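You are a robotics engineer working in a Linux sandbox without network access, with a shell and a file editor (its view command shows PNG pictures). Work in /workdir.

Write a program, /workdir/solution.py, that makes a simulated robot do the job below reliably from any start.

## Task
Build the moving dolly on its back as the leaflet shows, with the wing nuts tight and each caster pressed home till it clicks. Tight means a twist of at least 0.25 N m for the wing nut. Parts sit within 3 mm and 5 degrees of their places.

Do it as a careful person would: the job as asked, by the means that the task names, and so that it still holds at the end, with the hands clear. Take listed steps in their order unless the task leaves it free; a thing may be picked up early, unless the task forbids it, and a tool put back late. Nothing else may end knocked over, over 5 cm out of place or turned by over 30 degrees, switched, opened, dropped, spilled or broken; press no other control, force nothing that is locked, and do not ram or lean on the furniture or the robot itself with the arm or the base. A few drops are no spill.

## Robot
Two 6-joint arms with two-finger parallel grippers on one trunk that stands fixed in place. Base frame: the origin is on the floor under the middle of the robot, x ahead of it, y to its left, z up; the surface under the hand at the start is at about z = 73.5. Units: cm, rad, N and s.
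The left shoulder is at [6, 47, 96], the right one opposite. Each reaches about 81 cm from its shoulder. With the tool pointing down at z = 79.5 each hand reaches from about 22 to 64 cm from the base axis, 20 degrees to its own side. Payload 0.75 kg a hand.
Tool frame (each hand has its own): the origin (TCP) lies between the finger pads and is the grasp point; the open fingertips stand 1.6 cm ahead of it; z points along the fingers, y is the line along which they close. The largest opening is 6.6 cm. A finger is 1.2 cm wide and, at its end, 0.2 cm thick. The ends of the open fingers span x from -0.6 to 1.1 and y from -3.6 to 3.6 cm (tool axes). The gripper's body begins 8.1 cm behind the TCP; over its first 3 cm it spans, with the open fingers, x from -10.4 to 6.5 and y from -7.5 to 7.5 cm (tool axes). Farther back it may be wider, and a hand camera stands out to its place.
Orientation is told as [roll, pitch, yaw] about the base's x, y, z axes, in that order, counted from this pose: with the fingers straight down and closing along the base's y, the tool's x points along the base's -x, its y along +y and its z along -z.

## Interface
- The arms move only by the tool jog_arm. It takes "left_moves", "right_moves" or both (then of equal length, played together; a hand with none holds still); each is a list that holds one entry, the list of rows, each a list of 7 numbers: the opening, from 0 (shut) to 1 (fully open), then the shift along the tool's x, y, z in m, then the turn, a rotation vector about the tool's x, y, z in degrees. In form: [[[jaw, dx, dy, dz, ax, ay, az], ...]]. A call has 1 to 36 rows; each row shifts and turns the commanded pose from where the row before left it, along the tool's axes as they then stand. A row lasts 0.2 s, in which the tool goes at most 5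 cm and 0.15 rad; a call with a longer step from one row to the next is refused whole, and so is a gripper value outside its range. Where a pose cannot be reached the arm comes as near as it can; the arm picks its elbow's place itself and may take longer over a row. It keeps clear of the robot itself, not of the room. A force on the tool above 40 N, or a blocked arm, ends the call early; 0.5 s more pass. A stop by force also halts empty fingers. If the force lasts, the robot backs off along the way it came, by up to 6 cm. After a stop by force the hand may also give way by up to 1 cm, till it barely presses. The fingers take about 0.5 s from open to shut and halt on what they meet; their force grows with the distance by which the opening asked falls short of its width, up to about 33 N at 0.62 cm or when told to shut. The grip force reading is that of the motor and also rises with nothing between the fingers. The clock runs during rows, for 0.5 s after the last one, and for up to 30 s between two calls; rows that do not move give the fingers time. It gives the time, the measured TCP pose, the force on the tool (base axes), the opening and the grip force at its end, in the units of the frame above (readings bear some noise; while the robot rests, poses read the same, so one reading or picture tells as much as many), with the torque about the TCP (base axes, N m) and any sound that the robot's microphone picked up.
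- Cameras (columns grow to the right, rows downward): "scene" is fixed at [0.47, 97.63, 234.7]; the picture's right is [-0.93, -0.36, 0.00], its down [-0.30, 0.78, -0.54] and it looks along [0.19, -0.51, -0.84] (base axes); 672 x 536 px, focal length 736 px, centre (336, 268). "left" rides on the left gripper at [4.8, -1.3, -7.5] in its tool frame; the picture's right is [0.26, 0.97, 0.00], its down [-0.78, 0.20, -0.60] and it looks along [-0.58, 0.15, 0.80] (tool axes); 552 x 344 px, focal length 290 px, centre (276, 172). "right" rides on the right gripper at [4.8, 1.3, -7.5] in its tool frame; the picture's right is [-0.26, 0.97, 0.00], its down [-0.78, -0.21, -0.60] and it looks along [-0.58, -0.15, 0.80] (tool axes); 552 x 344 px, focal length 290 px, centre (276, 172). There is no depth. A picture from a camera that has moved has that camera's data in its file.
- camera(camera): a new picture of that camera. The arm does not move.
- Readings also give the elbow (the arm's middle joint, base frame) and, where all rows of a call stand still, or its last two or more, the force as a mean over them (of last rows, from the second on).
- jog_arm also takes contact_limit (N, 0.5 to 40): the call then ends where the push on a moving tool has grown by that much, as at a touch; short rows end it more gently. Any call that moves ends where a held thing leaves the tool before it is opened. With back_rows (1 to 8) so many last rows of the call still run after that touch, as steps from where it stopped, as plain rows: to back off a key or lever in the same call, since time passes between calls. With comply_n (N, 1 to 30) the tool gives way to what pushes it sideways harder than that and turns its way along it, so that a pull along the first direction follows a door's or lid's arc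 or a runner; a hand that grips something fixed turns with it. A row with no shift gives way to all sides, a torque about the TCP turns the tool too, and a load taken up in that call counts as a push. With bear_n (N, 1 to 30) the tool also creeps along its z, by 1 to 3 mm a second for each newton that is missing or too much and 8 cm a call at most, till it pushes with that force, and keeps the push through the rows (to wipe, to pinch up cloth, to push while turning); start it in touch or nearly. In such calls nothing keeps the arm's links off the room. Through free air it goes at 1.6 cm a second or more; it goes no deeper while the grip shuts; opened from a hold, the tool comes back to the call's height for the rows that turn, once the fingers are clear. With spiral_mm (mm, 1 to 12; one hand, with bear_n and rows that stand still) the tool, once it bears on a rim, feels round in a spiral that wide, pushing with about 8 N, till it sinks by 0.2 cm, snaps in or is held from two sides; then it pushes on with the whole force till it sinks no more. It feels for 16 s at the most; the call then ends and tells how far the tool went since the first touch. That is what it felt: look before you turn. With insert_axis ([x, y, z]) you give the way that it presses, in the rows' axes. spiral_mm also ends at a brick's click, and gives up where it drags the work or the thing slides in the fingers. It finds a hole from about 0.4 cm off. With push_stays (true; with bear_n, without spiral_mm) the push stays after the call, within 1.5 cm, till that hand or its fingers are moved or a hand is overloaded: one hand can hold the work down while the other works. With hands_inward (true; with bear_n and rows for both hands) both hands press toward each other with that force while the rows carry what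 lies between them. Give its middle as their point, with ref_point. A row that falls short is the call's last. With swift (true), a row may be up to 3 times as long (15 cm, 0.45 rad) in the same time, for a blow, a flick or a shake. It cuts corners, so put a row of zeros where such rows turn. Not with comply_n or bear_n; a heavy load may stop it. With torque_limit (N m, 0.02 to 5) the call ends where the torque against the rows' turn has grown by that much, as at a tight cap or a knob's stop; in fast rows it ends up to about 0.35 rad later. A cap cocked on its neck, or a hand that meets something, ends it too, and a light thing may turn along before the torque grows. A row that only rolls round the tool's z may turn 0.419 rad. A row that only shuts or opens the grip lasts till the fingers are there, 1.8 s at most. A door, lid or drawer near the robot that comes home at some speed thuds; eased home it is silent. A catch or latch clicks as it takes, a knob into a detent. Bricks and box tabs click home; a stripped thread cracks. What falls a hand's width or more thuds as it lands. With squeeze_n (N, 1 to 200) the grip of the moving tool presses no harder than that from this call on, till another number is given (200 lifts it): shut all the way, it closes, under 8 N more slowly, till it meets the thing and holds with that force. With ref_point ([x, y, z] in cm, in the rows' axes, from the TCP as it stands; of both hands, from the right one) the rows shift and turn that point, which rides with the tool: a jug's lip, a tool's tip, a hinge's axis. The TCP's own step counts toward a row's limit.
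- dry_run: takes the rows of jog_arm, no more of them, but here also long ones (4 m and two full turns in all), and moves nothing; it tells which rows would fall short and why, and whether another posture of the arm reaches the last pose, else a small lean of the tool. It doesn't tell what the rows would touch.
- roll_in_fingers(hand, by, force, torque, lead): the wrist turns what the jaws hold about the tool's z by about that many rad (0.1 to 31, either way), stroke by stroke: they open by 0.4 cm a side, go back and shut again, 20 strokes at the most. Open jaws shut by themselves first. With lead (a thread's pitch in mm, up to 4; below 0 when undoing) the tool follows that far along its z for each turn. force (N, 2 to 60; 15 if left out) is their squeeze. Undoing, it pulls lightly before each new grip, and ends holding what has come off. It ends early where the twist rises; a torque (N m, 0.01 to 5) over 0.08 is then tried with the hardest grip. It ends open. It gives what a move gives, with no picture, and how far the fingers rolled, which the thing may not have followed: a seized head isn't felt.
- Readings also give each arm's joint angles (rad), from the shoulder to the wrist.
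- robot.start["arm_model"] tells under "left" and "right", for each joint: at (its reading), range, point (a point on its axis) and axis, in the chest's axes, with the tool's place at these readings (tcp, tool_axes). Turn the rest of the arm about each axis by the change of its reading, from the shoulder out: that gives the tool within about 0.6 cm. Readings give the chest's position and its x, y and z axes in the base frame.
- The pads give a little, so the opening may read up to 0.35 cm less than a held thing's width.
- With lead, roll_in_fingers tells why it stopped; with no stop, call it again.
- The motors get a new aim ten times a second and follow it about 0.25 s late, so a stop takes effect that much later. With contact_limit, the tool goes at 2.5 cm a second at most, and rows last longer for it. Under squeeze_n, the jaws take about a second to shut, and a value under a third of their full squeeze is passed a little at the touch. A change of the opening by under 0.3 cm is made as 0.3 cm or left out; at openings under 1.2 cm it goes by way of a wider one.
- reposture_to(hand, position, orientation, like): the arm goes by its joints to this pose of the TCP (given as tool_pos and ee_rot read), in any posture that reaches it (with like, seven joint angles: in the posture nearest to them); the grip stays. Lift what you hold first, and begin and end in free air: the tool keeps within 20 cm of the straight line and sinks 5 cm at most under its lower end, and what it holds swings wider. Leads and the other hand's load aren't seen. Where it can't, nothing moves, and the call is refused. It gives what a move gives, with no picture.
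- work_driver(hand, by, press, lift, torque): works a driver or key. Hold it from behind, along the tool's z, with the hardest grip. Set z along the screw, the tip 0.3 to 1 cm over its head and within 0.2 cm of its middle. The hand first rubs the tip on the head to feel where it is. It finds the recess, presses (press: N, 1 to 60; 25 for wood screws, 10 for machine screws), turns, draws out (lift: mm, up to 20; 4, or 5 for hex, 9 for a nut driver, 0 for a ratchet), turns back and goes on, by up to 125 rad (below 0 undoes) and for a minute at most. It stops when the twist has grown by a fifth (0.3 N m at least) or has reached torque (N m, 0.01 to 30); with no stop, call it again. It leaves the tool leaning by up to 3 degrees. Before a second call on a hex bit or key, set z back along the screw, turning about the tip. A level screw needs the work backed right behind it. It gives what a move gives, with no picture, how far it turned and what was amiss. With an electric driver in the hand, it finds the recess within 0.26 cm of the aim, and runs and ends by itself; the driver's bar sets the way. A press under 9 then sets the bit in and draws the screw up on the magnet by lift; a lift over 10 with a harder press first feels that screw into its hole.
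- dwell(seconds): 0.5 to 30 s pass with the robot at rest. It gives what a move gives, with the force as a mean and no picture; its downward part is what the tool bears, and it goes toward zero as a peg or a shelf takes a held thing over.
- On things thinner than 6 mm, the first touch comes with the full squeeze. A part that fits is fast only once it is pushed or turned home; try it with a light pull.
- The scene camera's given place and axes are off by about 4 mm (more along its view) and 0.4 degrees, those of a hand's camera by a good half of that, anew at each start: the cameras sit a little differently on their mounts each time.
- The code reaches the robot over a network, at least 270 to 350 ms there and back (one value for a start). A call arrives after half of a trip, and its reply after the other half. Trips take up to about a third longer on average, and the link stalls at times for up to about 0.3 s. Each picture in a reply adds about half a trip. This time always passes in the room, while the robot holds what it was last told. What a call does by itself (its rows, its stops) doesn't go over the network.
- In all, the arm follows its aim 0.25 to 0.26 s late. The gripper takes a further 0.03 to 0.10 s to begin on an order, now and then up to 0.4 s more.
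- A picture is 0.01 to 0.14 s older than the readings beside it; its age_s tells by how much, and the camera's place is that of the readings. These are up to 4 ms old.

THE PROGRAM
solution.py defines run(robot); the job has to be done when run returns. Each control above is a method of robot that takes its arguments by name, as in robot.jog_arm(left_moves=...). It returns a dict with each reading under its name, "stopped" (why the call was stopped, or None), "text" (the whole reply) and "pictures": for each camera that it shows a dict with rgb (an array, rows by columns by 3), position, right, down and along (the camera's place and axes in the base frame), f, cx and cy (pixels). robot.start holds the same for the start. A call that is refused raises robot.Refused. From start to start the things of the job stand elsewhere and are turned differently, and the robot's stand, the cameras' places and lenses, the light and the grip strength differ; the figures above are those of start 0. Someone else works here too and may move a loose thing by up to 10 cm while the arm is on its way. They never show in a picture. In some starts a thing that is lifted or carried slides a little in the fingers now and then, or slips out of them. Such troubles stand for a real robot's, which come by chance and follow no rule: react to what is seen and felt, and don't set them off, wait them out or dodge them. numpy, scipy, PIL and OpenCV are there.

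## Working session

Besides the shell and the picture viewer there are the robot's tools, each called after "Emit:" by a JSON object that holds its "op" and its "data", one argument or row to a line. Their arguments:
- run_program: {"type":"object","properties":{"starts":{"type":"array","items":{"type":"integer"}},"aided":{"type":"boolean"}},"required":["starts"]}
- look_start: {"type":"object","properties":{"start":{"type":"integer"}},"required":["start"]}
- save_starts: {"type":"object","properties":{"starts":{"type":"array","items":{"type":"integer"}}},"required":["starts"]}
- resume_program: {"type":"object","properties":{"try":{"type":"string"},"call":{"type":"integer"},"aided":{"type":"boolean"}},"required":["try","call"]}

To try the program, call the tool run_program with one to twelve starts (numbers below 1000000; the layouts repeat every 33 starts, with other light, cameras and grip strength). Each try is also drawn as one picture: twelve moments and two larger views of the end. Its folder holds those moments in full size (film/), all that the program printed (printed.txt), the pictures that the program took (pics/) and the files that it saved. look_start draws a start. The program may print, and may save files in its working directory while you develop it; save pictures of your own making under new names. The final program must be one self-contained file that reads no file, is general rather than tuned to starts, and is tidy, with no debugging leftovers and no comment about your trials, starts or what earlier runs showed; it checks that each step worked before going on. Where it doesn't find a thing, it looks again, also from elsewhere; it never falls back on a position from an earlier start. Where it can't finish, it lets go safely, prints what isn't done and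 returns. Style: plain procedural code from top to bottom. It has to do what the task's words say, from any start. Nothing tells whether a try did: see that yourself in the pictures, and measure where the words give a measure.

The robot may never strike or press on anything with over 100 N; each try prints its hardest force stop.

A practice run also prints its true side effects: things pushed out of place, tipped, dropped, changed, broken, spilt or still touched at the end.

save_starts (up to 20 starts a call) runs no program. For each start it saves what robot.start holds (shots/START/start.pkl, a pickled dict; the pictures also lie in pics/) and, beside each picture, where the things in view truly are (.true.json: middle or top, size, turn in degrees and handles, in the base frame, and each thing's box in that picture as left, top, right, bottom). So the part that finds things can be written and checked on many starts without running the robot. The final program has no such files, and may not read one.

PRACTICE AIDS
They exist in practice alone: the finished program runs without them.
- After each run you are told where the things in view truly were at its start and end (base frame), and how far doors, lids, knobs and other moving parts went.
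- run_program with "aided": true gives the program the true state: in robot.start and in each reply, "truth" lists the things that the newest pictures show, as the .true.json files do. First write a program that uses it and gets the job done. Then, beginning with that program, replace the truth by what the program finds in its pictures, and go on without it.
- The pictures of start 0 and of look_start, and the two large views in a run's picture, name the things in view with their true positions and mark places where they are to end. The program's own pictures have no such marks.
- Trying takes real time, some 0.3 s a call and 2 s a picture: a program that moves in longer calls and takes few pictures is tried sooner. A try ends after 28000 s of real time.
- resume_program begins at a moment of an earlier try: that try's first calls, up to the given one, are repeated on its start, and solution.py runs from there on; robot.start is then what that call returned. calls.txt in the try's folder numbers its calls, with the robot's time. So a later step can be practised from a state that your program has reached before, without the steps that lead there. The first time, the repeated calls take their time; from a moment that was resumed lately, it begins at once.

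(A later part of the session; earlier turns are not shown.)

```bash
cd /workdir; cat src/p5_moves.py src/p6a_looks.py
```

```text
# ---------------------------------------------------------------- moving the arms

FULL_OPEN = 6.6
WEIGHT = dict(spine=1.8, rail=2.3, nut=0.1, ring=0.3, caster=1.2)
PLAY = np.array([2.0, 5.5, 3.4, 2.6, 2.5, 2.6]) / 1000
GIVE = np.array([2.2, 2.2, 2.2, 10, 10, 10]) / 1000
SHOWS_FRICTION = np.array([False, True, True, True, True, False])


def take_reading(reply):
    for hand in SIDE:
        told = frame(Rotation.from_euler('xyz', reply[hand + '_ee_rot']).as_matrix(), reply[hand + '_tool_pos']) @ DOWN
        STATE[hand].update(q=inverse(hand, told), width=reply[hand + '_width'], grasp=reply[hand + '_grasp_force'],
                           force=np.array(reply[hand + '_force']), torque=np.array(reply[hand + '_wrist_torque']))
    for thing in STATE['things']:
        if thing['held']:
            thing['T'] = tool_of(thing['held']) @ thing['grip']


def held_by(hand):
    return next((thing for thing in STATE['things'] if thing['held'] == hand), None)


def load_of(hand):
    return WEIGHT[held_by(hand)['kind']] if held_by(hand) else 0.0


def slack_of(hand, q):
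    """How far each joint sags under gravity, and the play that friction leaves it to either side of that."""
    links, load = chain(hand, q), load_of(hand)
    elbow, wrist, tool = (((links[k] - links[0])[..., :3, 3] * links[0][..., :3, 0]).sum(-1) for k in (2, 3, 5))
    outer, sag = 0.328 * (wrist - elbow) + 0.246 * (tool - wrist), np.zeros(np.shape(q))
    sag[..., 1] = (0.447 * elbow + outer + 0.04 * load * tool) / 1000
    sag[..., 2] = (0.86 * outer + 0.04 * load * (tool - elbow)) / 1000
    return sag, PLAY + sag * [0, 0.43, 0.29, 0, 0, 0]


def felt_way(hand):
    """Where each joint stands in its play, by the motors' torques: from -1 to 1 in free air, beyond that in touch."""
    arm = STATE[hand]
    links, (sag, play) = chain(hand, arm['q']), slack_of(hand, arm['q'])
    wrist, tool, lift = links[3][:3, 3], links[5][:3, 3], [0, 0, load_of(hand)]
    torque = np.array([(T[:3, 2] * SIDE[hand] if k in (0, 3, 5) else -T[:3, 1]) @
                       (arm['torque'] + (np.cross(wrist - T[:3, 3], arm['force']) + np.cross(tool - T[:3, 3], lift)) / 100)
                       for k, T in enumerate(links)]) + sag * [0, 29, 15, 0, 0, 0]
    friction = np.array([0.5, 0.31 + 66 * sag[1], 0.66, 0.07, 0.16, 0.08])
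    way = (torque / friction).clip(-1, 1)
    return np.where(SHOWS_FRICTION | (abs(way) == 1), way + (torque - way * friction) * GIVE / play, 0)


def order_for(hand, q, way):
    sag, play = slack_of(hand, q)
    return forward(hand, q - sag + play * way)


def rest_for(hand, orders):
    """Where the joints come to rest in free air on a straight move to each of these orders."""
    q, asked = STATE[hand]['q'], inverse(hand, orders)
    sag, play = slack_of(hand, asked)
    return q.clip(asked + sag - play, asked + sag + play)


def send(hand, steps, opening=None, touching=False, **options):
    """Plays steps (shift and rotation vector in the tool's axes), then works out what the motors now aim at."""
    arm = STATE[hand]
    if opening is not None:
        arm['opening'] = float(np.clip(opening, 0, FULL_OPEN))
    for first in range(0, len(steps), 36):
        some, before = np.array(steps[first:first + 36], float), arm['q']
        rows = np.c_[np.full(len(some), arm['opening'] / FULL_OPEN), some[:, :3] / 100, np.degrees(some[:, 3:])]
        reply = STATE['robot'].jog_arm(**{hand + '_moves': [rows.tolist()]}, **options)
        take_reading(reply)
        STATE['clicked'] |= any(word in reply['text'].partition('heard:')[2] for word in ('snap', 'click'))
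        reply['short'] = 'out of reach' in reply['text']
        for step in some:
            arm['order'] = arm['order'] @ motion(step)
        expected = rest_for(hand, arm['order'])  # DEV
        if reply['stopped'] or reply['short']:
            break
    (sag, play), felt, moved = slack_of(hand, arm['q']), felt_way(hand), arm['q'] - before
    way = (inverse(hand, arm['order']) + sag - arm['q']) / play
    if reply['stopped'] or reply['short'] or 'bear_n' in options:
        way = felt
    elif not touching:
        trust = SHOWS_FRICTION * (1.0 if abs(moved[:5]).max() > 0.15 else 0.5)
        way = (1 - trust) * way.clip(-1, 1) + trust * felt.clip(-1, 1)
        way = np.where((abs(moved) > 0.003) & (abs(moved) < 0.15) & (way * moved > 0), np.sign(moved), way)
    arm.update(way=way, order=order_for(hand, arm['q'], way))
    trace_reply(hand, reply, expected, felt)  # DEV
    return reply


def went_through(reply):
    return not (reply['stopped'] or reply['short'])


def steps_between(A, B, step=4.5):
    six = six_of(inv(A) @ B)
    n = int(max(np.linalg.norm(six[:3]) / step, np.linalg.norm(six[3:]) / 0.14)) + 1
    poses = np.array([A @ motion(six * k / n) for k in range(n + 1)])
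    return list(six_of(inv(poses[:-1]) @ poses[1:]))


def drive(hand, path, opening=None, **options):
    """Runs the joints along a path, leading each by its sag and play."""
    arm = STATE[hand]
    q, way, order, steps = arm['q'], arm['way'].clip(-1, 1), arm['order'], []
    for target in path:
        way, q = np.clip(way + (target - q) / 0.0015, -1, 1), target
        steps += steps_between(order, order_for(hand, q, way))
        order = order_for(hand, q, way)
    return send(hand, steps, opening, **options)


def glide(hand, T, step=1.5, **options):
    """Takes the tool to T in a straight line; False where that is out of reach or the call was stopped."""
    path = joints_for(hand, line(tool_of(hand), T, step))
    if path[:, 2].min() < 0.3 or path[:, 4].min() < 0.12 or abs(path[:, 5]).max() > 3.04:
        return False
    return went_through(drive(hand, path, **options))


def shove(hand, by, step=0.4, **options):
    """Shifts the order by so much in the base's axes, without turning it."""
    n = int(np.linalg.norm(by) / step) + 1
    return send(hand, [np.r_[by @ STATE[hand]['order'][:3, :3] / n, 0, 0, 0]] * n, **options)


def nudge(hand, T, point=(0, 0, 1), step=0.4, **options):
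    """Brings a point of the tool to where T has it by a plain shift, which the arm follows best."""
    goal = apply(T, point)
    best = goal - apply(tool_of(hand), point)
    for spread in (0.6, 0.25, 0.1, 0.04):
        tries = np.vstack([best, best + spread * RANDOM.normal(size=(300, 3))])
        off = apply(tool_at(hand, rest_for(hand, shift(*tries.T) @ STATE[hand]['order'])), point) - goal
        best = tries[(np.linalg.norm(off * [1, 1, 0.5], axis=1) + 0.03 * np.linalg.norm(tries, axis=1)).argmin()]
    went_through(shove(hand, best, step, **options))
    off = apply(tool_of(hand), point) - goal
    trace('nudged', off)  # DEV
    return off


def settle(hand, T, point=(0, 0, 1), across=0.08, height=0.15, tries=4):
    """Nudges till the point reads close to where T has it."""
    off = apply(tool_of(hand), point) - apply(T, point)
    for _ in range(tries):
        if np.hypot(*off[:2]) < across and abs(off[2]) < height:
            break
        off = nudge(hand, T, point)
    return abs(off).max() < 0.5


def pressing(hand):
    """How hard the tool presses down beyond what friction reads as."""
    return STATE[hand]['force'][2] + load_of(hand) - 3.0


def give_under(hand, force):
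    """How far the joints give when the fingers press straight down with this force."""
    links = chain(hand, STATE[hand]['q'])
    return GIVE * [(-SIDE[hand] * T[:3, 2] if k in (0, 3, 5) else T[:3, 1]) @ np.cross(links[5][:3, 3] - T[:3, 3], [0, 0, -force / 100])
                   for k, T in enumerate(links)]


def stroke(hand, by, force=0):
    """Moves the tool slowly by so much while it presses down."""
    path = joints_for(hand, line(tool_of(hand), shift(*by) @ tool_of(hand), 0.3))
    return went_through(drive(hand, path + give_under(hand, force), touching=True))


def haul(hand, by, force=0):
    """Moves the tool by so much along the table against a drag, adding to the order what the soft joints give way."""
    arm, way, goal = STATE[hand], unit(by), tool_of(hand)[:3, 3] + by
    for _ in range(16):
        rest = (goal - tool_of(hand)[:3, 3]) @ way
        if rest < 0.45 or apart(arm['order'], forward(hand, arm['q'])) > 5.5 or np.hypot(*arm['force'][:2]) > 30:
            break
        lift = 0.03 * (pressing(hand) - force) if force else 0
        if not went_through(shove(hand, way * min(rest, 1) + [0, 0, lift], 0.3, touching=True)):
            break


def ease(hand):
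    """Takes the strain out of the joints, so that the arm has no reason to creep."""
    arm = STATE[hand]
    send(hand, steps_between(arm['order'], order_for(hand, arm['q'], 0), 1.5))


def work_jaws(hand, opening, **options):
    return send(hand, np.zeros((2, 6)), opening, **options)


def roll(hand, angle, pace=0.4, **options):
    """Turns the wrist's last joint alone; a positive angle is clockwise, seen from the arm."""
    n = int(abs(angle) / pace) + 1
    return send(hand, [np.zeros(6)] * ('opening' in options) + [[0, 0, 0, 0, 0, angle / n]] * n, **options)


def joint_line(hand, qa, qb):
    tools = forward(hand, np.linspace(qa, qb, 9))
    steps = six_of(inv(tools[:-1]) @ tools[1:])
    n = int(8 * max(np.linalg.norm(steps[:, :3], axis=1).max() / 3.2, np.linalg.norm(steps[:, 3:], axis=1).max() / 0.12)) + 1
    return np.linspace(qa, qb, n + 1)[1:]


def raised(hand, q, z):
    """The arm's joints with the tool at least at height z, drawn in as far as the reach needs."""
    T = tool_at(hand, q)
    inward = unit(np.array([6, 47 * SIDE[hand]]) - T[:2, 3])
    for draw in (0, 1, 2, 4, 6):
        up = joints_for(hand, shift(*(inward * draw), max(z - T[2, 3], 0)) @ T)
        if up[2] > 0.4:
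            break
    return up.clip(np.minimum(JOINT_LOW, q), np.maximum(JOINT_HIGH, q))


def path_gaps(room, hand, path, opening):
    gaps, load = hand_gap(room, hand, path, opening), held_by(hand)
    if load:
        gaps = np.minimum(gaps, gap_at(room, apply(tool_at(hand, path) @ load['grip'], CLOUDS[load['kind']])).min(axis=-1))
    return gaps


def routes(hand, qa, qb):
    """Ways from one posture to another, as lists of postures, the lowest and shortest first."""
    found = []
    for z in (0, 82, 83.5, 85, 87, 89, 92, 96, 101):
        ua, ub = raised(hand, qa, z), raised(hand, qb, z)
        middles = ((ua + ub) / 2 + np.outer((0, 0.25, -0.25), (0, -1, 1, 0, 0, 0))).clip(JOINT_LOW, JOINT_HIGH)
        found += [np.array([qa, ua, middle, ub, qb]) for middle in middles]
    return sorted(found, key=lambda stops: tool_at(hand, stops)[:, 2, 3].max() + 3 * abs(np.diff(stops, axis=0)).sum())


def travel(hand, T, opening=None):
    """Takes the tool to T over the things on the table, by the lowest way that leaves room."""
    arm, room = STATE[hand], room_for(steep=1)
    qa, qb = arm['q'], joints_for(hand, T)
    best = (-np.inf, None)
    for stops in routes(hand, qa, qb):
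        path = np.vstack([joint_line(hand, a, b) for a, b in zip(stops, stops[1:]) if abs(a - b).max() > 1e-4] + [[qb]])
        fine = np.vstack([[qa], np.linspace(np.vstack([[qa], path[:-1]]), path, 4, axis=1)[:, 1:].reshape(-1, 6)])
        gaps, tools = path_gaps(room, hand, fine, max(arm['width'], opening or 0)), tool_at(hand, fine)
        needed = np.minimum(gaps[0] + 0.5 * apart(tools, tools[0]), gaps[-1] + 0.5 * apart(tools, tools[-1])) - 0.4
        spare = (gaps - np.minimum(needed, 2.2)).min()
        if spare > best[0] + 0.2 or spare >= 0:
            best = (spare, path)
        if spare >= 0:
            break
    trace('travel', hand, tool_at(hand, best[1])[:, 2, 3].max().round(1), round(best[0], 2), len(best[1]))  # DEV
    return went_through(drive(hand, best[1], opening))


def park(hand):
    if not STATE[hand]['parked']:
        STATE[hand]['parked'] = travel(hand, shift(27, 52 * SIDE[hand], 100) @ DOWN, FULL_OPEN)


def take_turn(hand):
    """One arm works at a time; the other waits at its own side."""
    park('left' if hand == 'right' else 'right')
    STATE[hand]['parked'] = False


# ---------------------------------------------------------------- looking

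ERROR_SPREAD = np.array([.012, .006, .006] + [.04] * 3 + [.25, .25, .7] + [.06] * 3 + [.004] * 3)


def told_mount(hand):
    s = SIDE[hand]
    return frame(square(np.array([[0.2558 * s, -0.7756, -0.5771], [0.9667, 0.2054 * s, 0.1525 * s], [0, -0.597, 0.8023]])),
                 [4.77, -1.26 * s, -7.52])


def find_mount(hand, picture):
    """Where the camera truly sits on the hand, from the open fingers in its picture."""
    view = dict(view_of(picture), T=told_mount(hand))
    fingers = fingers_at(np.eye(4), STATE[hand]['width'])
    fit([view], fingers, [], [(fingers, view['T'], [0.2] * 3 + [0.003] * 3)], (20, 8, 4))
    trace('mount', hand, [round(f['match'], 2) for f in fingers])  # DEV
    return shift(0, STATE[hand]['width'] / 2) @ inv(fingers[0]['T']) @ view['T']


def robot_in_view(camera, tool=None):
    """The parts of the robot that may hide something from a camera."""
    parts = [new_thing('platform', np.eye(4))]
    for hand in SIDE:
        links = chain(hand, STATE[hand]['q'])
        parts.append(new_thing('foot', links[0]))
        if hand == camera:
            parts += fingers_at(tool, STATE[hand]['width'])
        else:
            parts += [new_thing('link', links[1]), new_thing('link', links[2]), new_thing('palm', links[5])]
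            parts += fingers_at(links[5], STATE[hand]['width'])
    return parts


def look(camera):
    view = view_of(STATE['robot'].camera(camera=camera)['pictures'][camera])
    if camera in SIDE:
        view['q'] = inverse(camera, view['T'] @ inv(told_mount(camera)))
        view['tool'] = tool_at(camera, view['q'])
        view['T'] = view['tool'] @ STATE[camera]['mount']
    return dict(view, camera=camera, robot=robot_in_view(camera, view.get('tool')))


def assembly():
    return [STATE['deck']] + [thing for thing in STATE['things'] if thing['seat'] is not None]


def move_assembly(T):
    change = T @ inv(STATE['deck']['T'])
    for thing in assembly():
        thing['T'] = change @ thing['T']


def flat_at(x, y, yaw):
    return shift(x, y, TABLE_Z) @ rz(yaw)


def level_assembly():
    T = STATE['deck']['T']
    move_assembly(flat_at(T[0, 3], T[1, 3], yaw_of(T)))


def solve_errors(sights):
    """Both arms' errors and the deck's place, from where each picture puts its hand over the deck."""
    T = STATE['deck']['T']
    spread = np.r_[ERROR_SPREAD, ERROR_SPREAD, 3, 3, 0.2]
    start = np.r_[np.zeros(30), T[0, 3], T[1, 3], yaw_of(T)]

    def misfit(x):
        values, rows = start + x * spread, [x]
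        for errors, hand in zip((values[:15], values[15:30]), SIDE):
            own = [s for s in sights if s['hand'] == hand]
            if own:
                eyes = tool_at(hand, np.array([s['q'] for s in own]), errors) @ STATE[hand]['mount']
                off = six_of(inv(eyes) @ flat_at(*values[30:]) @ inv(np.array([s['deck'] for s in own])))
                off = np.einsum('nij,nj->ni', np.array([s['weight'] for s in own]), off)
                rows.append((off / (1 + (off ** 2).sum(1, keepdims=True) / 25) ** 0.25).ravel())
        return np.concatenate(rows)

    result = least_squares(misfit, np.zeros(33), max_nfev=40)
    values = start + result.x * spread
    STATE['left']['errors'], STATE['right']['errors'] = values[:15], values[15:30]
    move_assembly(flat_at(*values[30:]))
    return np.linalg.norm(result.fun[33:].reshape(-1, 6), axis=1)


def sight_deck(hand, sights):
    """Adds to the sights where the deck lies in the hand's camera."""
    view, deck = look(hand), STATE['deck']
    known = sum(s['hand'] == hand for s in sights)
    for spread, reaches in (([0.5] * 3 + [0.015] * 3, (20, 8, 4, 2.5)), ([1] * 3 + [0.04] * 3, (48, 12, 6, 3)),
                            ([2] * 3 + [0.06] * 3, (80, 24, 8, 3)))[known < 2:]:
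        seen = dict(deck)
        doubt = fit([view], [seen], others_than(deck), [([seen], view['T'], spread)], reaches)
        trace_view('sight', view, seen)  # DEV
        if doubt is not None and seen['match'] > 0.72 and seen['seen'] > 50:
            doubt = doubt + np.diag([0.03] * 3 + [0.0012] * 3) ** 2
            sights.append(dict(hand=hand, q=view['q'], deck=inv(view['T']) @ seen['T'],
                               weight=np.linalg.cholesky(inv(doubt)).T))
            off = solve_errors(sights)
            trace('errors', off.round(1), STATE[hand]['errors'].round(3))  # DEV
            return True
    return False


def viewpoint(hand, target, distance, heading, tilt, roll=0.0):
    """A tool pose whose camera has the target in the part of its picture that the fingers leave free."""
    return shift(*target) @ rz(heading) @ ry(-tilt) @ DOWN @ rz(roll) @ shift(-4.8 + 0.4 * distance, 0, 7.5 - distance)


def calibrate(hand, sights):
    """Looks at the deck from postures that differ in every joint."""
    s, wanted = SIDE[hand], len(sights) + 8
    take_turn(hand)
    room = room_for(steep=1)
    x, y = STATE['deck']['T'][:2, 3]
    n = 600
    poses = np.array([viewpoint(hand, (x + a, y + s * b, 75), d, -s * heading, tilt, roll) for a, b, d, heading, tilt, roll in
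                      RANDOM.uniform([-8, 2, 21, -1, -0.25, -1.2], [4, 16, 30, 2.2, 0.5, 1.2], (n, 6))])
    q = joints_for(hand, poses)
    ok = in_range(q) & (q[:, 2] > 0.55) & (q[:, 4] > 0.5) & (abs(q[:, 5]) < 2.6) & (poses[:, 2, 3] > 87)
    ok &= hand_gap(room, hand, q, FULL_OPEN) > 2
    q, used = q[ok], [STATE[hand]['q']]
    for _ in range(14):
        scale = np.array([2, 2, 1.5, 1.5, 1.5, 0.7])
        novelty = np.linalg.norm((q[:, None] - np.array(used)) * scale, axis=2).min(1)
        used.append(q[np.argmax(novelty - 0.35 * abs(q - STATE[hand]['q']).max(1))])
        travel(hand, tool_at(hand, used[-1]), FULL_OPEN)
        sight_deck(hand, sights)
        if len(sights) == wanted:
            break
    return len(sights) > wanted - 4
```

```bash
cd /workdir; cat src/p6b_finding.py
```

```text
# ---------------------------------------------------------------- finding things

def resting(kind, up):
    """The pose of a thing that lies on a top with its own direction up pointing upward."""
    T = frame(Rotation.align_vectors([[0, 0, 1]], [up])[0].as_matrix(), 0)
    return shift(z=-apply(T, CORNERS[kind])[:, 2].min()) @ T


def rolled_over(kind, *degrees):
    """The poses of a thing that touches a top when it is rolled by these angles about its length."""
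    turns = (ry if kind in ('rail', 'ring') else rx)(np.radians(degrees))
    corners = apply(turns, CORNERS[kind])
    low, high = corners.min(axis=1), corners.max(axis=1)
    return shift(*-(low + (high - low) * [0.5, 0.5, 0]).T) @ turns


RESTS = {kind: [resting(kind, (0, 0, 1))] for kind in ('deck', 'stand', 'spine', 'rail', 'nut', 'ring')}
RESTS['caster'] = [resting('caster', (-0.18, side * 0.98, -0.08)) for side in (1, -1)]
RESTS['caster'].append(np.eye(4))
RESTS['leaflet'] = [np.eye(4)]
FALLEN = {kind: rolled_over(kind, *degrees) for kind, degrees in dict(spine=[90], rail=[90, 130, 180], nut=[114], ring=[90]).items()}
COLOUR = dict(deck=PINE, leaflet=PAPER, stand=PINE, spine=BLUE, rail=TEAK, ring=RED, caster=TYRE, nut=STEEL)
MATCH = dict(deck=0.65, leaflet=0.6, stand=0.55, spine=0.6, rail=0.6, nut=0.55, ring=0.6, caster=0.54)
# The materials in light and shade, against the table: log brightness, red over green, green over blue.
PAINTS = np.array([(0, 0, 0, TABLE), (-0.45, 0, 0, TABLE), (-0.15, 0.145, 0.27, PINE), (-0.6, 0.17, 0.25, PINE), (-0.7, 0.32, 0.33, TEAK),
                   (-1.2, 0.34, 0.28, TEAK), (-0.48, -0.33, -0.4, BLUE), (-0.85, 0.88, 0.06, RED), (-1.15, 0, -0.02, TYRE)])
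FIRST_MATCH = dict(nut=0.75, ring=0.75, caster=0.68)
COUNT = dict(deck=1, leaflet=1, stand=1, spine=1, rail=2, nut=4, ring=4, caster=4)
HEART = dict(caster=WHEEL, nut=(0, 0, 1.1), ring=(0, 0, 0))
LENGTHWISE = dict(spine=np.eye(3)[0], rail=np.eye(3)[1], stand=np.eye(3)[1])
TABLE_LOW, TABLE_HIGH = np.array([16, -62]), np.array([80, 64])


def stencil_of(kind, rest):
    """Points on a resting thing's own colour, and points just beside it."""
    corners, step = apply(rest, CORNERS[kind]), min(0.2 + RADIUS[kind] / 40, 0.6)
    rim = (2, 4) if kind == 'leaflet' else (0.6, 1.3)
    x, y = np.meshgrid(*(np.arange(corners[:, k].min() - rim[1], corners[:, k].max() + rim[1], step) for k in (0, 1)))
    points = np.c_[x.ravel(), y.ravel(), np.zeros(x.size)]
    rays = unit(points - [0, 0, 2000])
    depth, stuff, _, _ = cast(np.array([0, 0, 2000]), rays, [new_thing(kind, rest)])
    points[:, 2] = 2000 + depth * rays[:, 2]
    inside = points[stuff == COLOUR[kind]]
    far, nearest = cKDTree(inside[:, :2]).query(points[:, :2])
    points[:, 2] = inside[nearest, 2]
    beside = points[(far > rim[0]) & (far < rim[1])]
    return [RANDOM.choice(some, 50 + int(6 * RADIUS[kind])) for some in (inside, beside)]


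STENCILS = {kind: stencil_of(kind, RESTS[kind][0]) for kind in COLOUR}


def on_table(points):
    return ((points[..., :2] > TABLE_LOW) & (points[..., :2] < TABLE_HIGH)).all(axis=-1)


def foreseen(view, things):
    """For each pixel the material, owner and point that the known things make it show."""
    height, width = view['image'].shape[:2]
    rays, eye = rays_of(view, np.stack(np.meshgrid(np.arange(width), np.arange(height)), axis=-1).reshape(-1, 2)), view['T'][:3, 3]
    depth, stuff, _, owner = cast(eye, rays, things)
    depth = np.minimum(depth, (eye[2] - TABLE_Z) / np.maximum(-rays[:, 2], 1e-3))
    return stuff.reshape(height, width), owner.reshape(height, width), (eye + depth[:, None] * rays).reshape(height, width, 3)


def grown(mask, pixels):
    return cv2.dilate(mask.astype(np.uint8), cv2.getStructuringElement(cv2.MORPH_ELLIPSE, (2 * pixels + 1,) * 2)) > 0


def paints_of(view, bare):
    """The material that each pixel's colour speaks for, and where there is fine grey detail."""
    logs = np.log(view['image'] + 8)
    tints = np.dstack([logs.mean(axis=2), logs[..., 0] - logs[..., 1], logs[..., 1] - logs[..., 2]])
    white = STATE['white'].get(view['camera'], np.array([5.3, 0.07, 0.12]))
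    if bare.sum() > 4000:
        white = np.median(tints[bare & (tints[..., 0] >= np.median(tints[bare, 0]))], axis=0)
        STATE['white'][view['camera']] = white
    paint = PAINTS[(((tints[:, :, None] - white - PAINTS[:, :3]) * [0.3, 1, 1]) ** 2).sum(axis=3).argmin(axis=2), 3]
    smooth = cv2.GaussianBlur(tints[..., 0], (0, 0), 0.8)
    detail = cv2.morphologyEx(smooth, cv2.MORPH_GRADIENT, np.ones((3, 3))) > 0.11
    return paint, detail & ((paint == TABLE) | (paint == TYRE))


def stencil_scores(view, clues, stencil, poses):
    """From 1.5, where the clues fill the stencil and end at its edge, down to -1.5."""
    means = []
    for points in stencil:
        u, v = np.moveaxis(project(view, apply(poses, points)) + 1.5, -1, 0)
        means.append(clues[v.clip(0, len(clues) - 1).astype(int), u.clip(0, clues.shape[1] - 1).astype(int)].mean(axis=-1))
    return means[0] - 0.5 * means[1]


def lay_stencil(view, clues, kind, tops, seeds):
    """The level pose that lays a kind's stencil best on the clues, by a random search from points that show its colour."""
    stencil, clues, eye = STENCILS[kind], np.pad(clues, 1), view['T'][:3, 3]
    yaws = RANDOM.uniform(-1, 1, 3000) * (0.6 if kind == 'leaflet' else PI)
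    marks, seeds = (rz(yaws)[:, :3, :3] @ RANDOM.choice(stencil[0], 3000)[..., None])[..., 0], RANDOM.choice(seeds, 3000)
    places = np.c_[(seeds + (eye - seeds) * marks[:, 2:] / (eye[2] - seeds[:, 2:]) - marks)[:, :2], yaws]
    for spread in (0, 1, 1, 0.6, 0.4, 0.25, 0.15):
        if spread:
            noise = spread * RANDOM.normal(size=(500, 3)) * [0.5 + RADIUS[kind] / 10, 0.5 + RADIUS[kind] / 10, 0.12]
            places = np.vstack([places, RANDOM.choice(places, 500) + noise])
        poses = shift(places[:, 0], places[:, 1], tops[cells_of(places)]) @ rz(places[:, 2])
        scores = stencil_scores(view, clues, stencil, poses) - 3 * ~on_table(places)
        best = np.argsort(-scores)[:12]
        places = places[best]
    return scores[best[0]], poses[best[0]]


def guesses(kind, pose):
    """The poses that a resting thing may have whose colour lies as the stencil does."""
    rest = RESTS[kind][0]
    if kind == 'nut':
        return [pose @ rz(k * PI / 6) @ rest for k in range(6)]
    if kind != 'caster':
        return [pose @ rest]
    wheel = apply(pose @ rest, WHEEL)
    poses = [shift(*wheel[:2], pose[2, 3]) @ rz(k * PI / 6) @ shift(*-apply(r, WHEEL)[:2]) @ r for r in RESTS[kind][:2] for k in range(12)]
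    holes = [stand['T'] @ shift(0, y, STAND_TOP) for stand in all_of('stand') for y in STAND_HOLES]
    return poses + [hole @ rz(k * PI / 6) for hole in holes if np.hypot(*(hole[:2, 3] - wheel[:2])) < 4.5 for k in range(12)]


def matches(thing):
    return thing['match'] > MATCH[thing['kind']] and thing['seen'] > 8


def fit_loose(view, thing, slack, turn=None, tilt=None, polish=(3, 2.5)):
    """A copy of a thing that is fitted to the view, as it may have slid, turned and tilted so far."""
    trial, tilt = dict(thing), tilt or (0.08 if thing['kind'] == 'caster' or lean_of(thing['T']) > 0.05 else 0.01)
    spread = [slack, slack, 0.1 + tilt * max(RADIUS[thing['kind']] / 2 - 2, 1), tilt, tilt, turn or slack / max(RADIUS[thing['kind']], 3) * 1.5]
    reach = int(1.8 * slack * view['f'] / apart(view['T'], thing['T'])) + 6
    near = [t for t in others_than(thing) if apart(t['T'], thing['T']) < RADIUS[t['kind']] + RADIUS[thing['kind']] + 10]
    doubt = fit([view], [trial], near, [([trial], level_at(thing['T']), spread)], (reach, 6, *polish))
    return dict(trial, doubt=np.inf if doubt is None else np.sqrt(doubt[0, 0] + doubt[1, 1]))


def merit(thing):
    return thing['seen'] * (thing['match'] - 0.5)


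def swung(view, caster):
    """The best fit of a caster whose wheel is known better than the way its fork points."""
    swings = (shift(*WHEEL) @ HALF_TURNS[:, None] @ ry(np.arange(20) * PI / 10) @ shift(*np.negative(WHEEL))).reshape(-1, 4, 4)
    poses = caster['T'] @ swings
    trials = [dict(caster, T=T) for T in poses[apply(poses, CORNERS['caster'])[..., 2].min(axis=1) > TABLE_Z - 1.2]] + [caster]
    for keep in (41, 8, 3):
        trials = sorted((fit_loose(view, t, 0.25, 0.1, 0.1) for t in trials[-keep:]), key=merit)
    return trials[-1]


def sunk(T, kind, tops):
    """How deep the points of a thing would lie in what is under it."""
    points = apply(T, CLOUDS[kind])
    return tops[cells_of(points)] - points[:, 2]


def tumbled(view, kind, pose, shows, tops):
    """The best fit of a small thing in any attitude, for one that leans on something or has fallen."""
    eye, heart = view['T'][:3, 3], apply(pose @ RESTS[kind][0], HEART[kind])
    pixels, middle = np.argwhere(shows)[:, ::-1], project(view, heart)
    for _ in range(3):
        away = np.linalg.norm(pixels - middle, axis=1)
        middle = pixels[away <= away.min() + 3 * view['f'] / np.linalg.norm(heart - eye)].mean(axis=0)
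    ray, top, trials = rays_of(view, middle), min(pose[2, 3], TABLE_Z + DECK_TOP * (apart(pose, STATE['deck']['T']) < 23)), []
    turns = Rotation.from_quat(RANDOM.normal(size=(dict(caster=300, nut=120, ring=60)[kind], 4))).as_matrix()
    for k, R in enumerate([*turns, *(R for rest in FALLEN.get(kind, []) for R in (ALL_ROUND @ rest)[:, :3, :3])]):
        T = frame(R, 0) @ shift(*np.negative(HEART[kind]))
        T = shift(*(eye + ray * (top - apply(T, CORNERS[kind])[:, 2].min() - eye[2]) / ray[2])) @ T
        for _ in range(2 * (k % 2)):
            T = shift(*ray * sunk(T, kind, tops).max() / ray[2]) @ T
        if T[2, 2] > dict(caster=-0.5, nut=-1, ring=-0.1)[kind]:
            trials.append(fit_loose(view, new_thing(kind, T), 0.5, 0.25, 0.25, ()))
    for keep in (16, 4):
        trials = [fit_loose(view, t, 0.3, 0.15, 0.15) for t in sorted(trials, key=merit)[-keep:]]
    return swung(view, max(trials, key=merit)) if kind == 'caster' else max(trials, key=merit)


def propped(view, thing, pose):
    """The best fit of a long part that has rolled over or lies aslant on other things."""
    kind, tops = thing['kind'], room_for()['tops']
    eye, along = view['T'][:3, 3], LENGTHWISE[kind]
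    rests = (HALF_TURNS[:, None] @ FALLEN[kind]).reshape(-1, 4, 4)
    poses = [pose @ shift(*slide * along) @ rest for rest in [RESTS[kind][0], *rests] for slide in (0, 2, -2, 4, -4)]
    if tops[cells_of(apply(thing['T'], 1.2 * CLOUDS[kind]))].max() > TABLE_Z + 0.5:
        for k, (slide, pitch, roll) in enumerate(RANDOM.uniform(-1, 1, (160, 3)) * [8, 0.16, 0.3]):
            rest = RESTS[kind][0] if k < 100 else rests[k % len(rests)]
            T = pose @ motion(np.r_[slide * along, pitch * np.cross(along, (0, 0, 1)) + roll * along]) @ rest
            poses.append(shift(*(eye - T[:3, 3]) * sunk(T, kind, tops).max() / (eye[2] - T[2, 3])) @ T)
    trials = [new_thing(kind, T) for T in poses]
    for keep, slack in ((len(trials), 1.5), (12, 1), (4, 0.4)):
        trials = [fit_loose(view, t, slack, 0.05, slack / 15) for t in trials[-keep:]]
        trials = sorted((t for t in trials if apply(t['T'], CORNERS[kind])[:, 2].min() > TABLE_Z - 0.8), key=merit)
    return max([thing] + trials, key=merit)


def end_in_view(view, thing, clues):
    """Whether the clues tell how far along its own length a long thing lies."""
    slid = [dict(thing, T=thing['T'] @ shift(*slide * LENGTHWISE[thing['kind']])) for slide in (0, 3, -3)]
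    cover = [clues[foreseen(view, [t])[1] == 0].sum() for t in slid]
    return cover[0] > max(cover[1:]) + 100


def discover(view, kinds):
    """Adds to the known things those of the given kinds that the view shows and that are not yet accounted for."""
    stuff, _, points = foreseen(view, view['robot'] + STATE['things'])
    paint, detail = paints_of(view, (stuff == TABLE) & on_table(points))
    hidden = grown(grown(stuff == ROBOT, 8) & np.isin(paint, (TYRE, TABLE)) & (view['image'].mean(axis=2) < 120), 3)
    near = np.linalg.norm(points - view['T'][:3, 3], axis=2) < 50
    tops = room_of([t for t in STATE['things'] if t['seat'] is not None or t['kind'] in ('deck', 'stand')], 1)['tops']
    for kind in kinds:
        seated = [t for t in all_of(kind) if t['seat'] is not None]
        if kind == 'leaflet':
            shows = grown(detail, 4) & ~grown(stuff == PINE, 4)
        elif kind == 'nut':
            shows = grown(detail & ~grown(np.isin(stuff, (STEEL, TYRE, HUB, HOLE, PAPER)), 6) & ~grown(paint == TEAK, 3), 1)
            shows &= ~(grown(stuff == TABLE, 4) & grown(stuff != TABLE, 4))
        else:
            shows = (paint == COLOUR[kind]) & ~grown((stuff == COLOUR[kind]) | (stuff == PAPER), 3)
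        for _ in range(8):
            seeds = points[shows & ~hidden & on_table(points - [20 * (kind == 'leaflet'), 0, 0]) & (near | (kind in ('deck', 'leaflet')))]
            if len(seeds) < 30 or COUNT[kind] == len(seated) or COUNT[kind] == len(all_of(kind)) == 1:
                break
            score, pose = lay_stencil(view, np.where(hidden, 0, np.where(shows, 1, -1)), kind, tops, seeds)
            if score < (0.8 if kind == 'nut' else 0.45):
                break
            best = max((fit_loose(view, new_thing(kind, T), 0.4 + RADIUS[kind] / 20, 0.2 if RADIUS[kind] < 8 else 0.05)
                        for T in guesses(kind, pose)), key=merit)
            plain = new_thing(kind, pose @ RESTS[kind][0])
            if best['match'] < 0.75 and kind in HEART and len(all_of(kind)) < COUNT[kind] and share_in_view(view, plain, []) > 0.9:
                best = max(best, tumbled(view, kind, pose, shows & ~hidden, tops), key=merit)
                trace('tumbled')  # DEV
            elif best['match'] < 0.85 and kind in ('spine', 'rail') and len(all_of(kind)) < COUNT[kind] and score > 0.6:
                best = propped(view, best, pose)
                trace('propped')  # DEV
            good = matches(best) and best['doubt'] < (2.5 if kind == 'leaflet' else 0.4) and best['match'] > FIRST_MATCH.get(kind, 0)
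            good = good and all(apart(best['T'], t['T']) > 2.4 for t in seated)
            if good and kind in HEART:
                good = (sunk(best['T'], kind, tops) > 0.7).mean() < 0.35
            if good and kind in LENGTHWISE:
                good = end_in_view(view, best, np.where(paint == stuff, -1, 1) * ((np.isin(stuff, (TABLE, PINE)) | shows) & ~hidden))
            trace('found' if good else 'rejected', kind, best['T'][:3, 3], 'score %.2f match %.2f seen %.0f doubt %.2f lean %.0f' % (score, best['match'], best['seen'], best['doubt'], np.degrees(lean_of(best['T']))))  # DEV
            covered, owner, _ = foreseen(view, [best if good else plain])
            shows &= ~grown(owner == 0, 4)
            if good:
                STATE['things'].append(best)
                stuff = np.where(owner == 0, covered, stuff)


def loose(kind=None):
    return [t for t in others_than(STATE['deck']) if t['seat'] is None and not t['held'] and kind in (None, t['kind'])]


def forget(thing):
    STATE.update(things=others_than(thing), missed=thing['T'][:2, 3])
    thing['held'] = None


def in_picture(view, points, margin):
    pixels = project(view, points)
    return ((pixels > margin) & (pixels < np.array(view['image'].shape[1::-1]) - margin)).all(axis=-1)


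def share_in_view(view, thing, others):
    points, eye = apply(thing['T'], CLOUDS[thing['kind']]), view['T'][:3, 3]
    depth = cast(eye, unit(points - eye), view['robot'] + others)[0]
    return (in_picture(view, points, 3) & (depth > np.linalg.norm(points - eye, axis=1) - 0.4)).mean()


def levelled(thing):
    """A thing's pose without the small errors in tilt and height that lying on a level top rules out."""
    T = thing['T']
    for rest in RESTS[thing['kind']]:
        for top in (TABLE_Z, TABLE_Z + DECK_TOP, TABLE_Z + STAND_TOP):
            if rest[2, :3] @ T[2, :3] > 0.997 and abs(T[2, 3] - rest[2, 3] - top) < 0.5:
                return frame(rz(yaw_of(T @ inv(rest)))[:3, :3] @ rest[:3, :3], [T[0, 3], T[1, 3], top + rest[2, 3]])
    return T


def take_in(view):
    """Brings what is known of the loose things up to date with a view."""
    for thing in sorted(loose(), key=lambda t: apart(t['T'], view['T'])):
        share = share_in_view(view, thing, others_than(thing))
        if share > 0.2 and apart(thing['T'], view['T']) < 45 + RADIUS[thing['kind']]:
            thing['T'] = levelled(thing)
            trial = fit_loose(view, thing, 1.5 if thing['kind'] == 'leaflet' else 0.6)
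            if thing['kind'] == 'caster' and matches(trial) and trial['seen'] > 100 and levelled(thing) is thing['T']:
                trial = swung(view, trial)
            trace('refit', thing['kind'], trial['T'][:3, 3], 'by %.2f share %.2f match %.2f seen %.0f doubt %.2f' % (apart(trial['T'], thing['T']), share, trial['match'], trial['seen'], trial['doubt']), 'lean %.0f' % np.degrees(lean_of(trial['T'])))  # DEV
            if matches(trial) and trial['doubt'] < 0.3:
                thing['T'] = trial['T']
            elif not matches(trial) and share > max(trial['match'] + 0.15, 0.4) and thing['kind'] != 'leaflet':
                trace('FORGET', thing['kind'], thing['T'][:3, 3])  # DEV
                forget(thing)
    trace_look('take_in', view)  # DEV
    discover(view, ('leaflet', 'stand', 'spine', 'rail', 'ring', 'caster', 'nut'))


def patch(x0, x1, y0, y1):
    """A grid of points on the table."""
    x, y = np.meshgrid(np.arange(max(x0, 20), min(x1, 76), 2.5), np.arange(max(y0, -59), min(y1, 60), 2.5))
    return np.c_[x.ravel(), y.ravel(), np.full(x.size, TABLE_Z + 1)]


def lookouts(hand, points):
    """Poses high over the things, and which of the points the hand's camera sees well from each."""
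    targets = RANDOM.choice(points, 700)
    outward = np.arctan2(targets[:, 1] - 47 * SIDE[hand], targets[:, 0] - 6)
    poses = np.array([viewpoint(hand, target, distance, heading + turn, tilt, roll) for target, heading, (distance, turn, tilt, roll) in
                      zip(targets, outward, RANDOM.uniform([22, -1.9, -0.3, -0.6], [33, 1.9, 0.6, 0.6], (700, 4)))])
    q = joints_for(hand, poses)
    poses = poses[in_range(q) & (q[:, 2] > 0.55) & (poses[:, 2, 3] > 88) & (poses[:, 0, 3] < 64) & (hand_gap(room_for(steep=1), hand, q, FULL_OPEN) > 3.5)]
    eyes = poses @ STATE[hand]['mount']
    across, down, depth = np.moveaxis(apply(inv(eyes), points), -1, 0)
    height, far = eyes[:, 2, 3:] - TABLE_Z, np.linalg.norm([across, down, depth], axis=0)
    past_platform = points[:, 0] + (eyes[:, 0, 3:] - points[:, 0]) * (PLATFORM_Z - TABLE_Z) / height > PLATFORM_X + 3
    return poses, (abs(across) < 0.8 * depth) & (abs(down / depth + 0.25) < 0.23) & (far < np.minimum(42, 1.45 * height)) & past_platform


def survey(hand, points, enough=lambda: False):
    """Looks over points of the table, as far as the hand gets to see them, or till enough is found."""
    take_turn(hand)
    poses, sees = lookouts(hand, points)
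    unseen = sees.any(axis=0)
    while (sees & unseen).sum(axis=1).max(initial=0) > min(2, len(points) / 40) and not enough():
        k = np.argmax((sees & unseen).sum(axis=1) / (3 + abs(joints_for(hand, poses) - STATE[hand]['q']).max(axis=1)))
        travel(hand, poses[k], FULL_OPEN)
        take_in(look(hand))
        unseen &= ~sees[k]


def all_found():
    return all(len(all_of(kind)) >= n for kind, n in COUNT.items() if kind != 'leaflet')


def survey_table(enough=lambda: False):
    for hand, points in (('left', patch(0, 70, 0, 99)), ('right', patch(0, 99, -99, 0))):
        if not enough():
            survey(hand, points, enough)


def find_deck():
    """Finds the deck with the scene camera or else with a hand's, and names its ends from right to left."""
    for hand in SIDE:
        park(hand)
    discover(look('scene'), ('deck', 'leaflet'))
    for hand, y in (('right', -12), ('left', 18), ('right', 0), ('left', 6)):
        if not all_of('deck'):
            take_turn(hand)
            travel(hand, viewpoint(hand, (38, y, TABLE_Z), 36, -0.7 * SIDE[hand], 0.1), FULL_OPEN)
            discover(look(hand), ('deck', 'leaflet'))
    for deck in all_of('deck'):
        STATE['deck'] = dict(deck, T=deck['T'] @ rz(PI * (yaw_of(deck['T']) > 0)))
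        STATE['things'] = [STATE['deck']] + others_than(deck)
    return bool(all_of('deck'))
```

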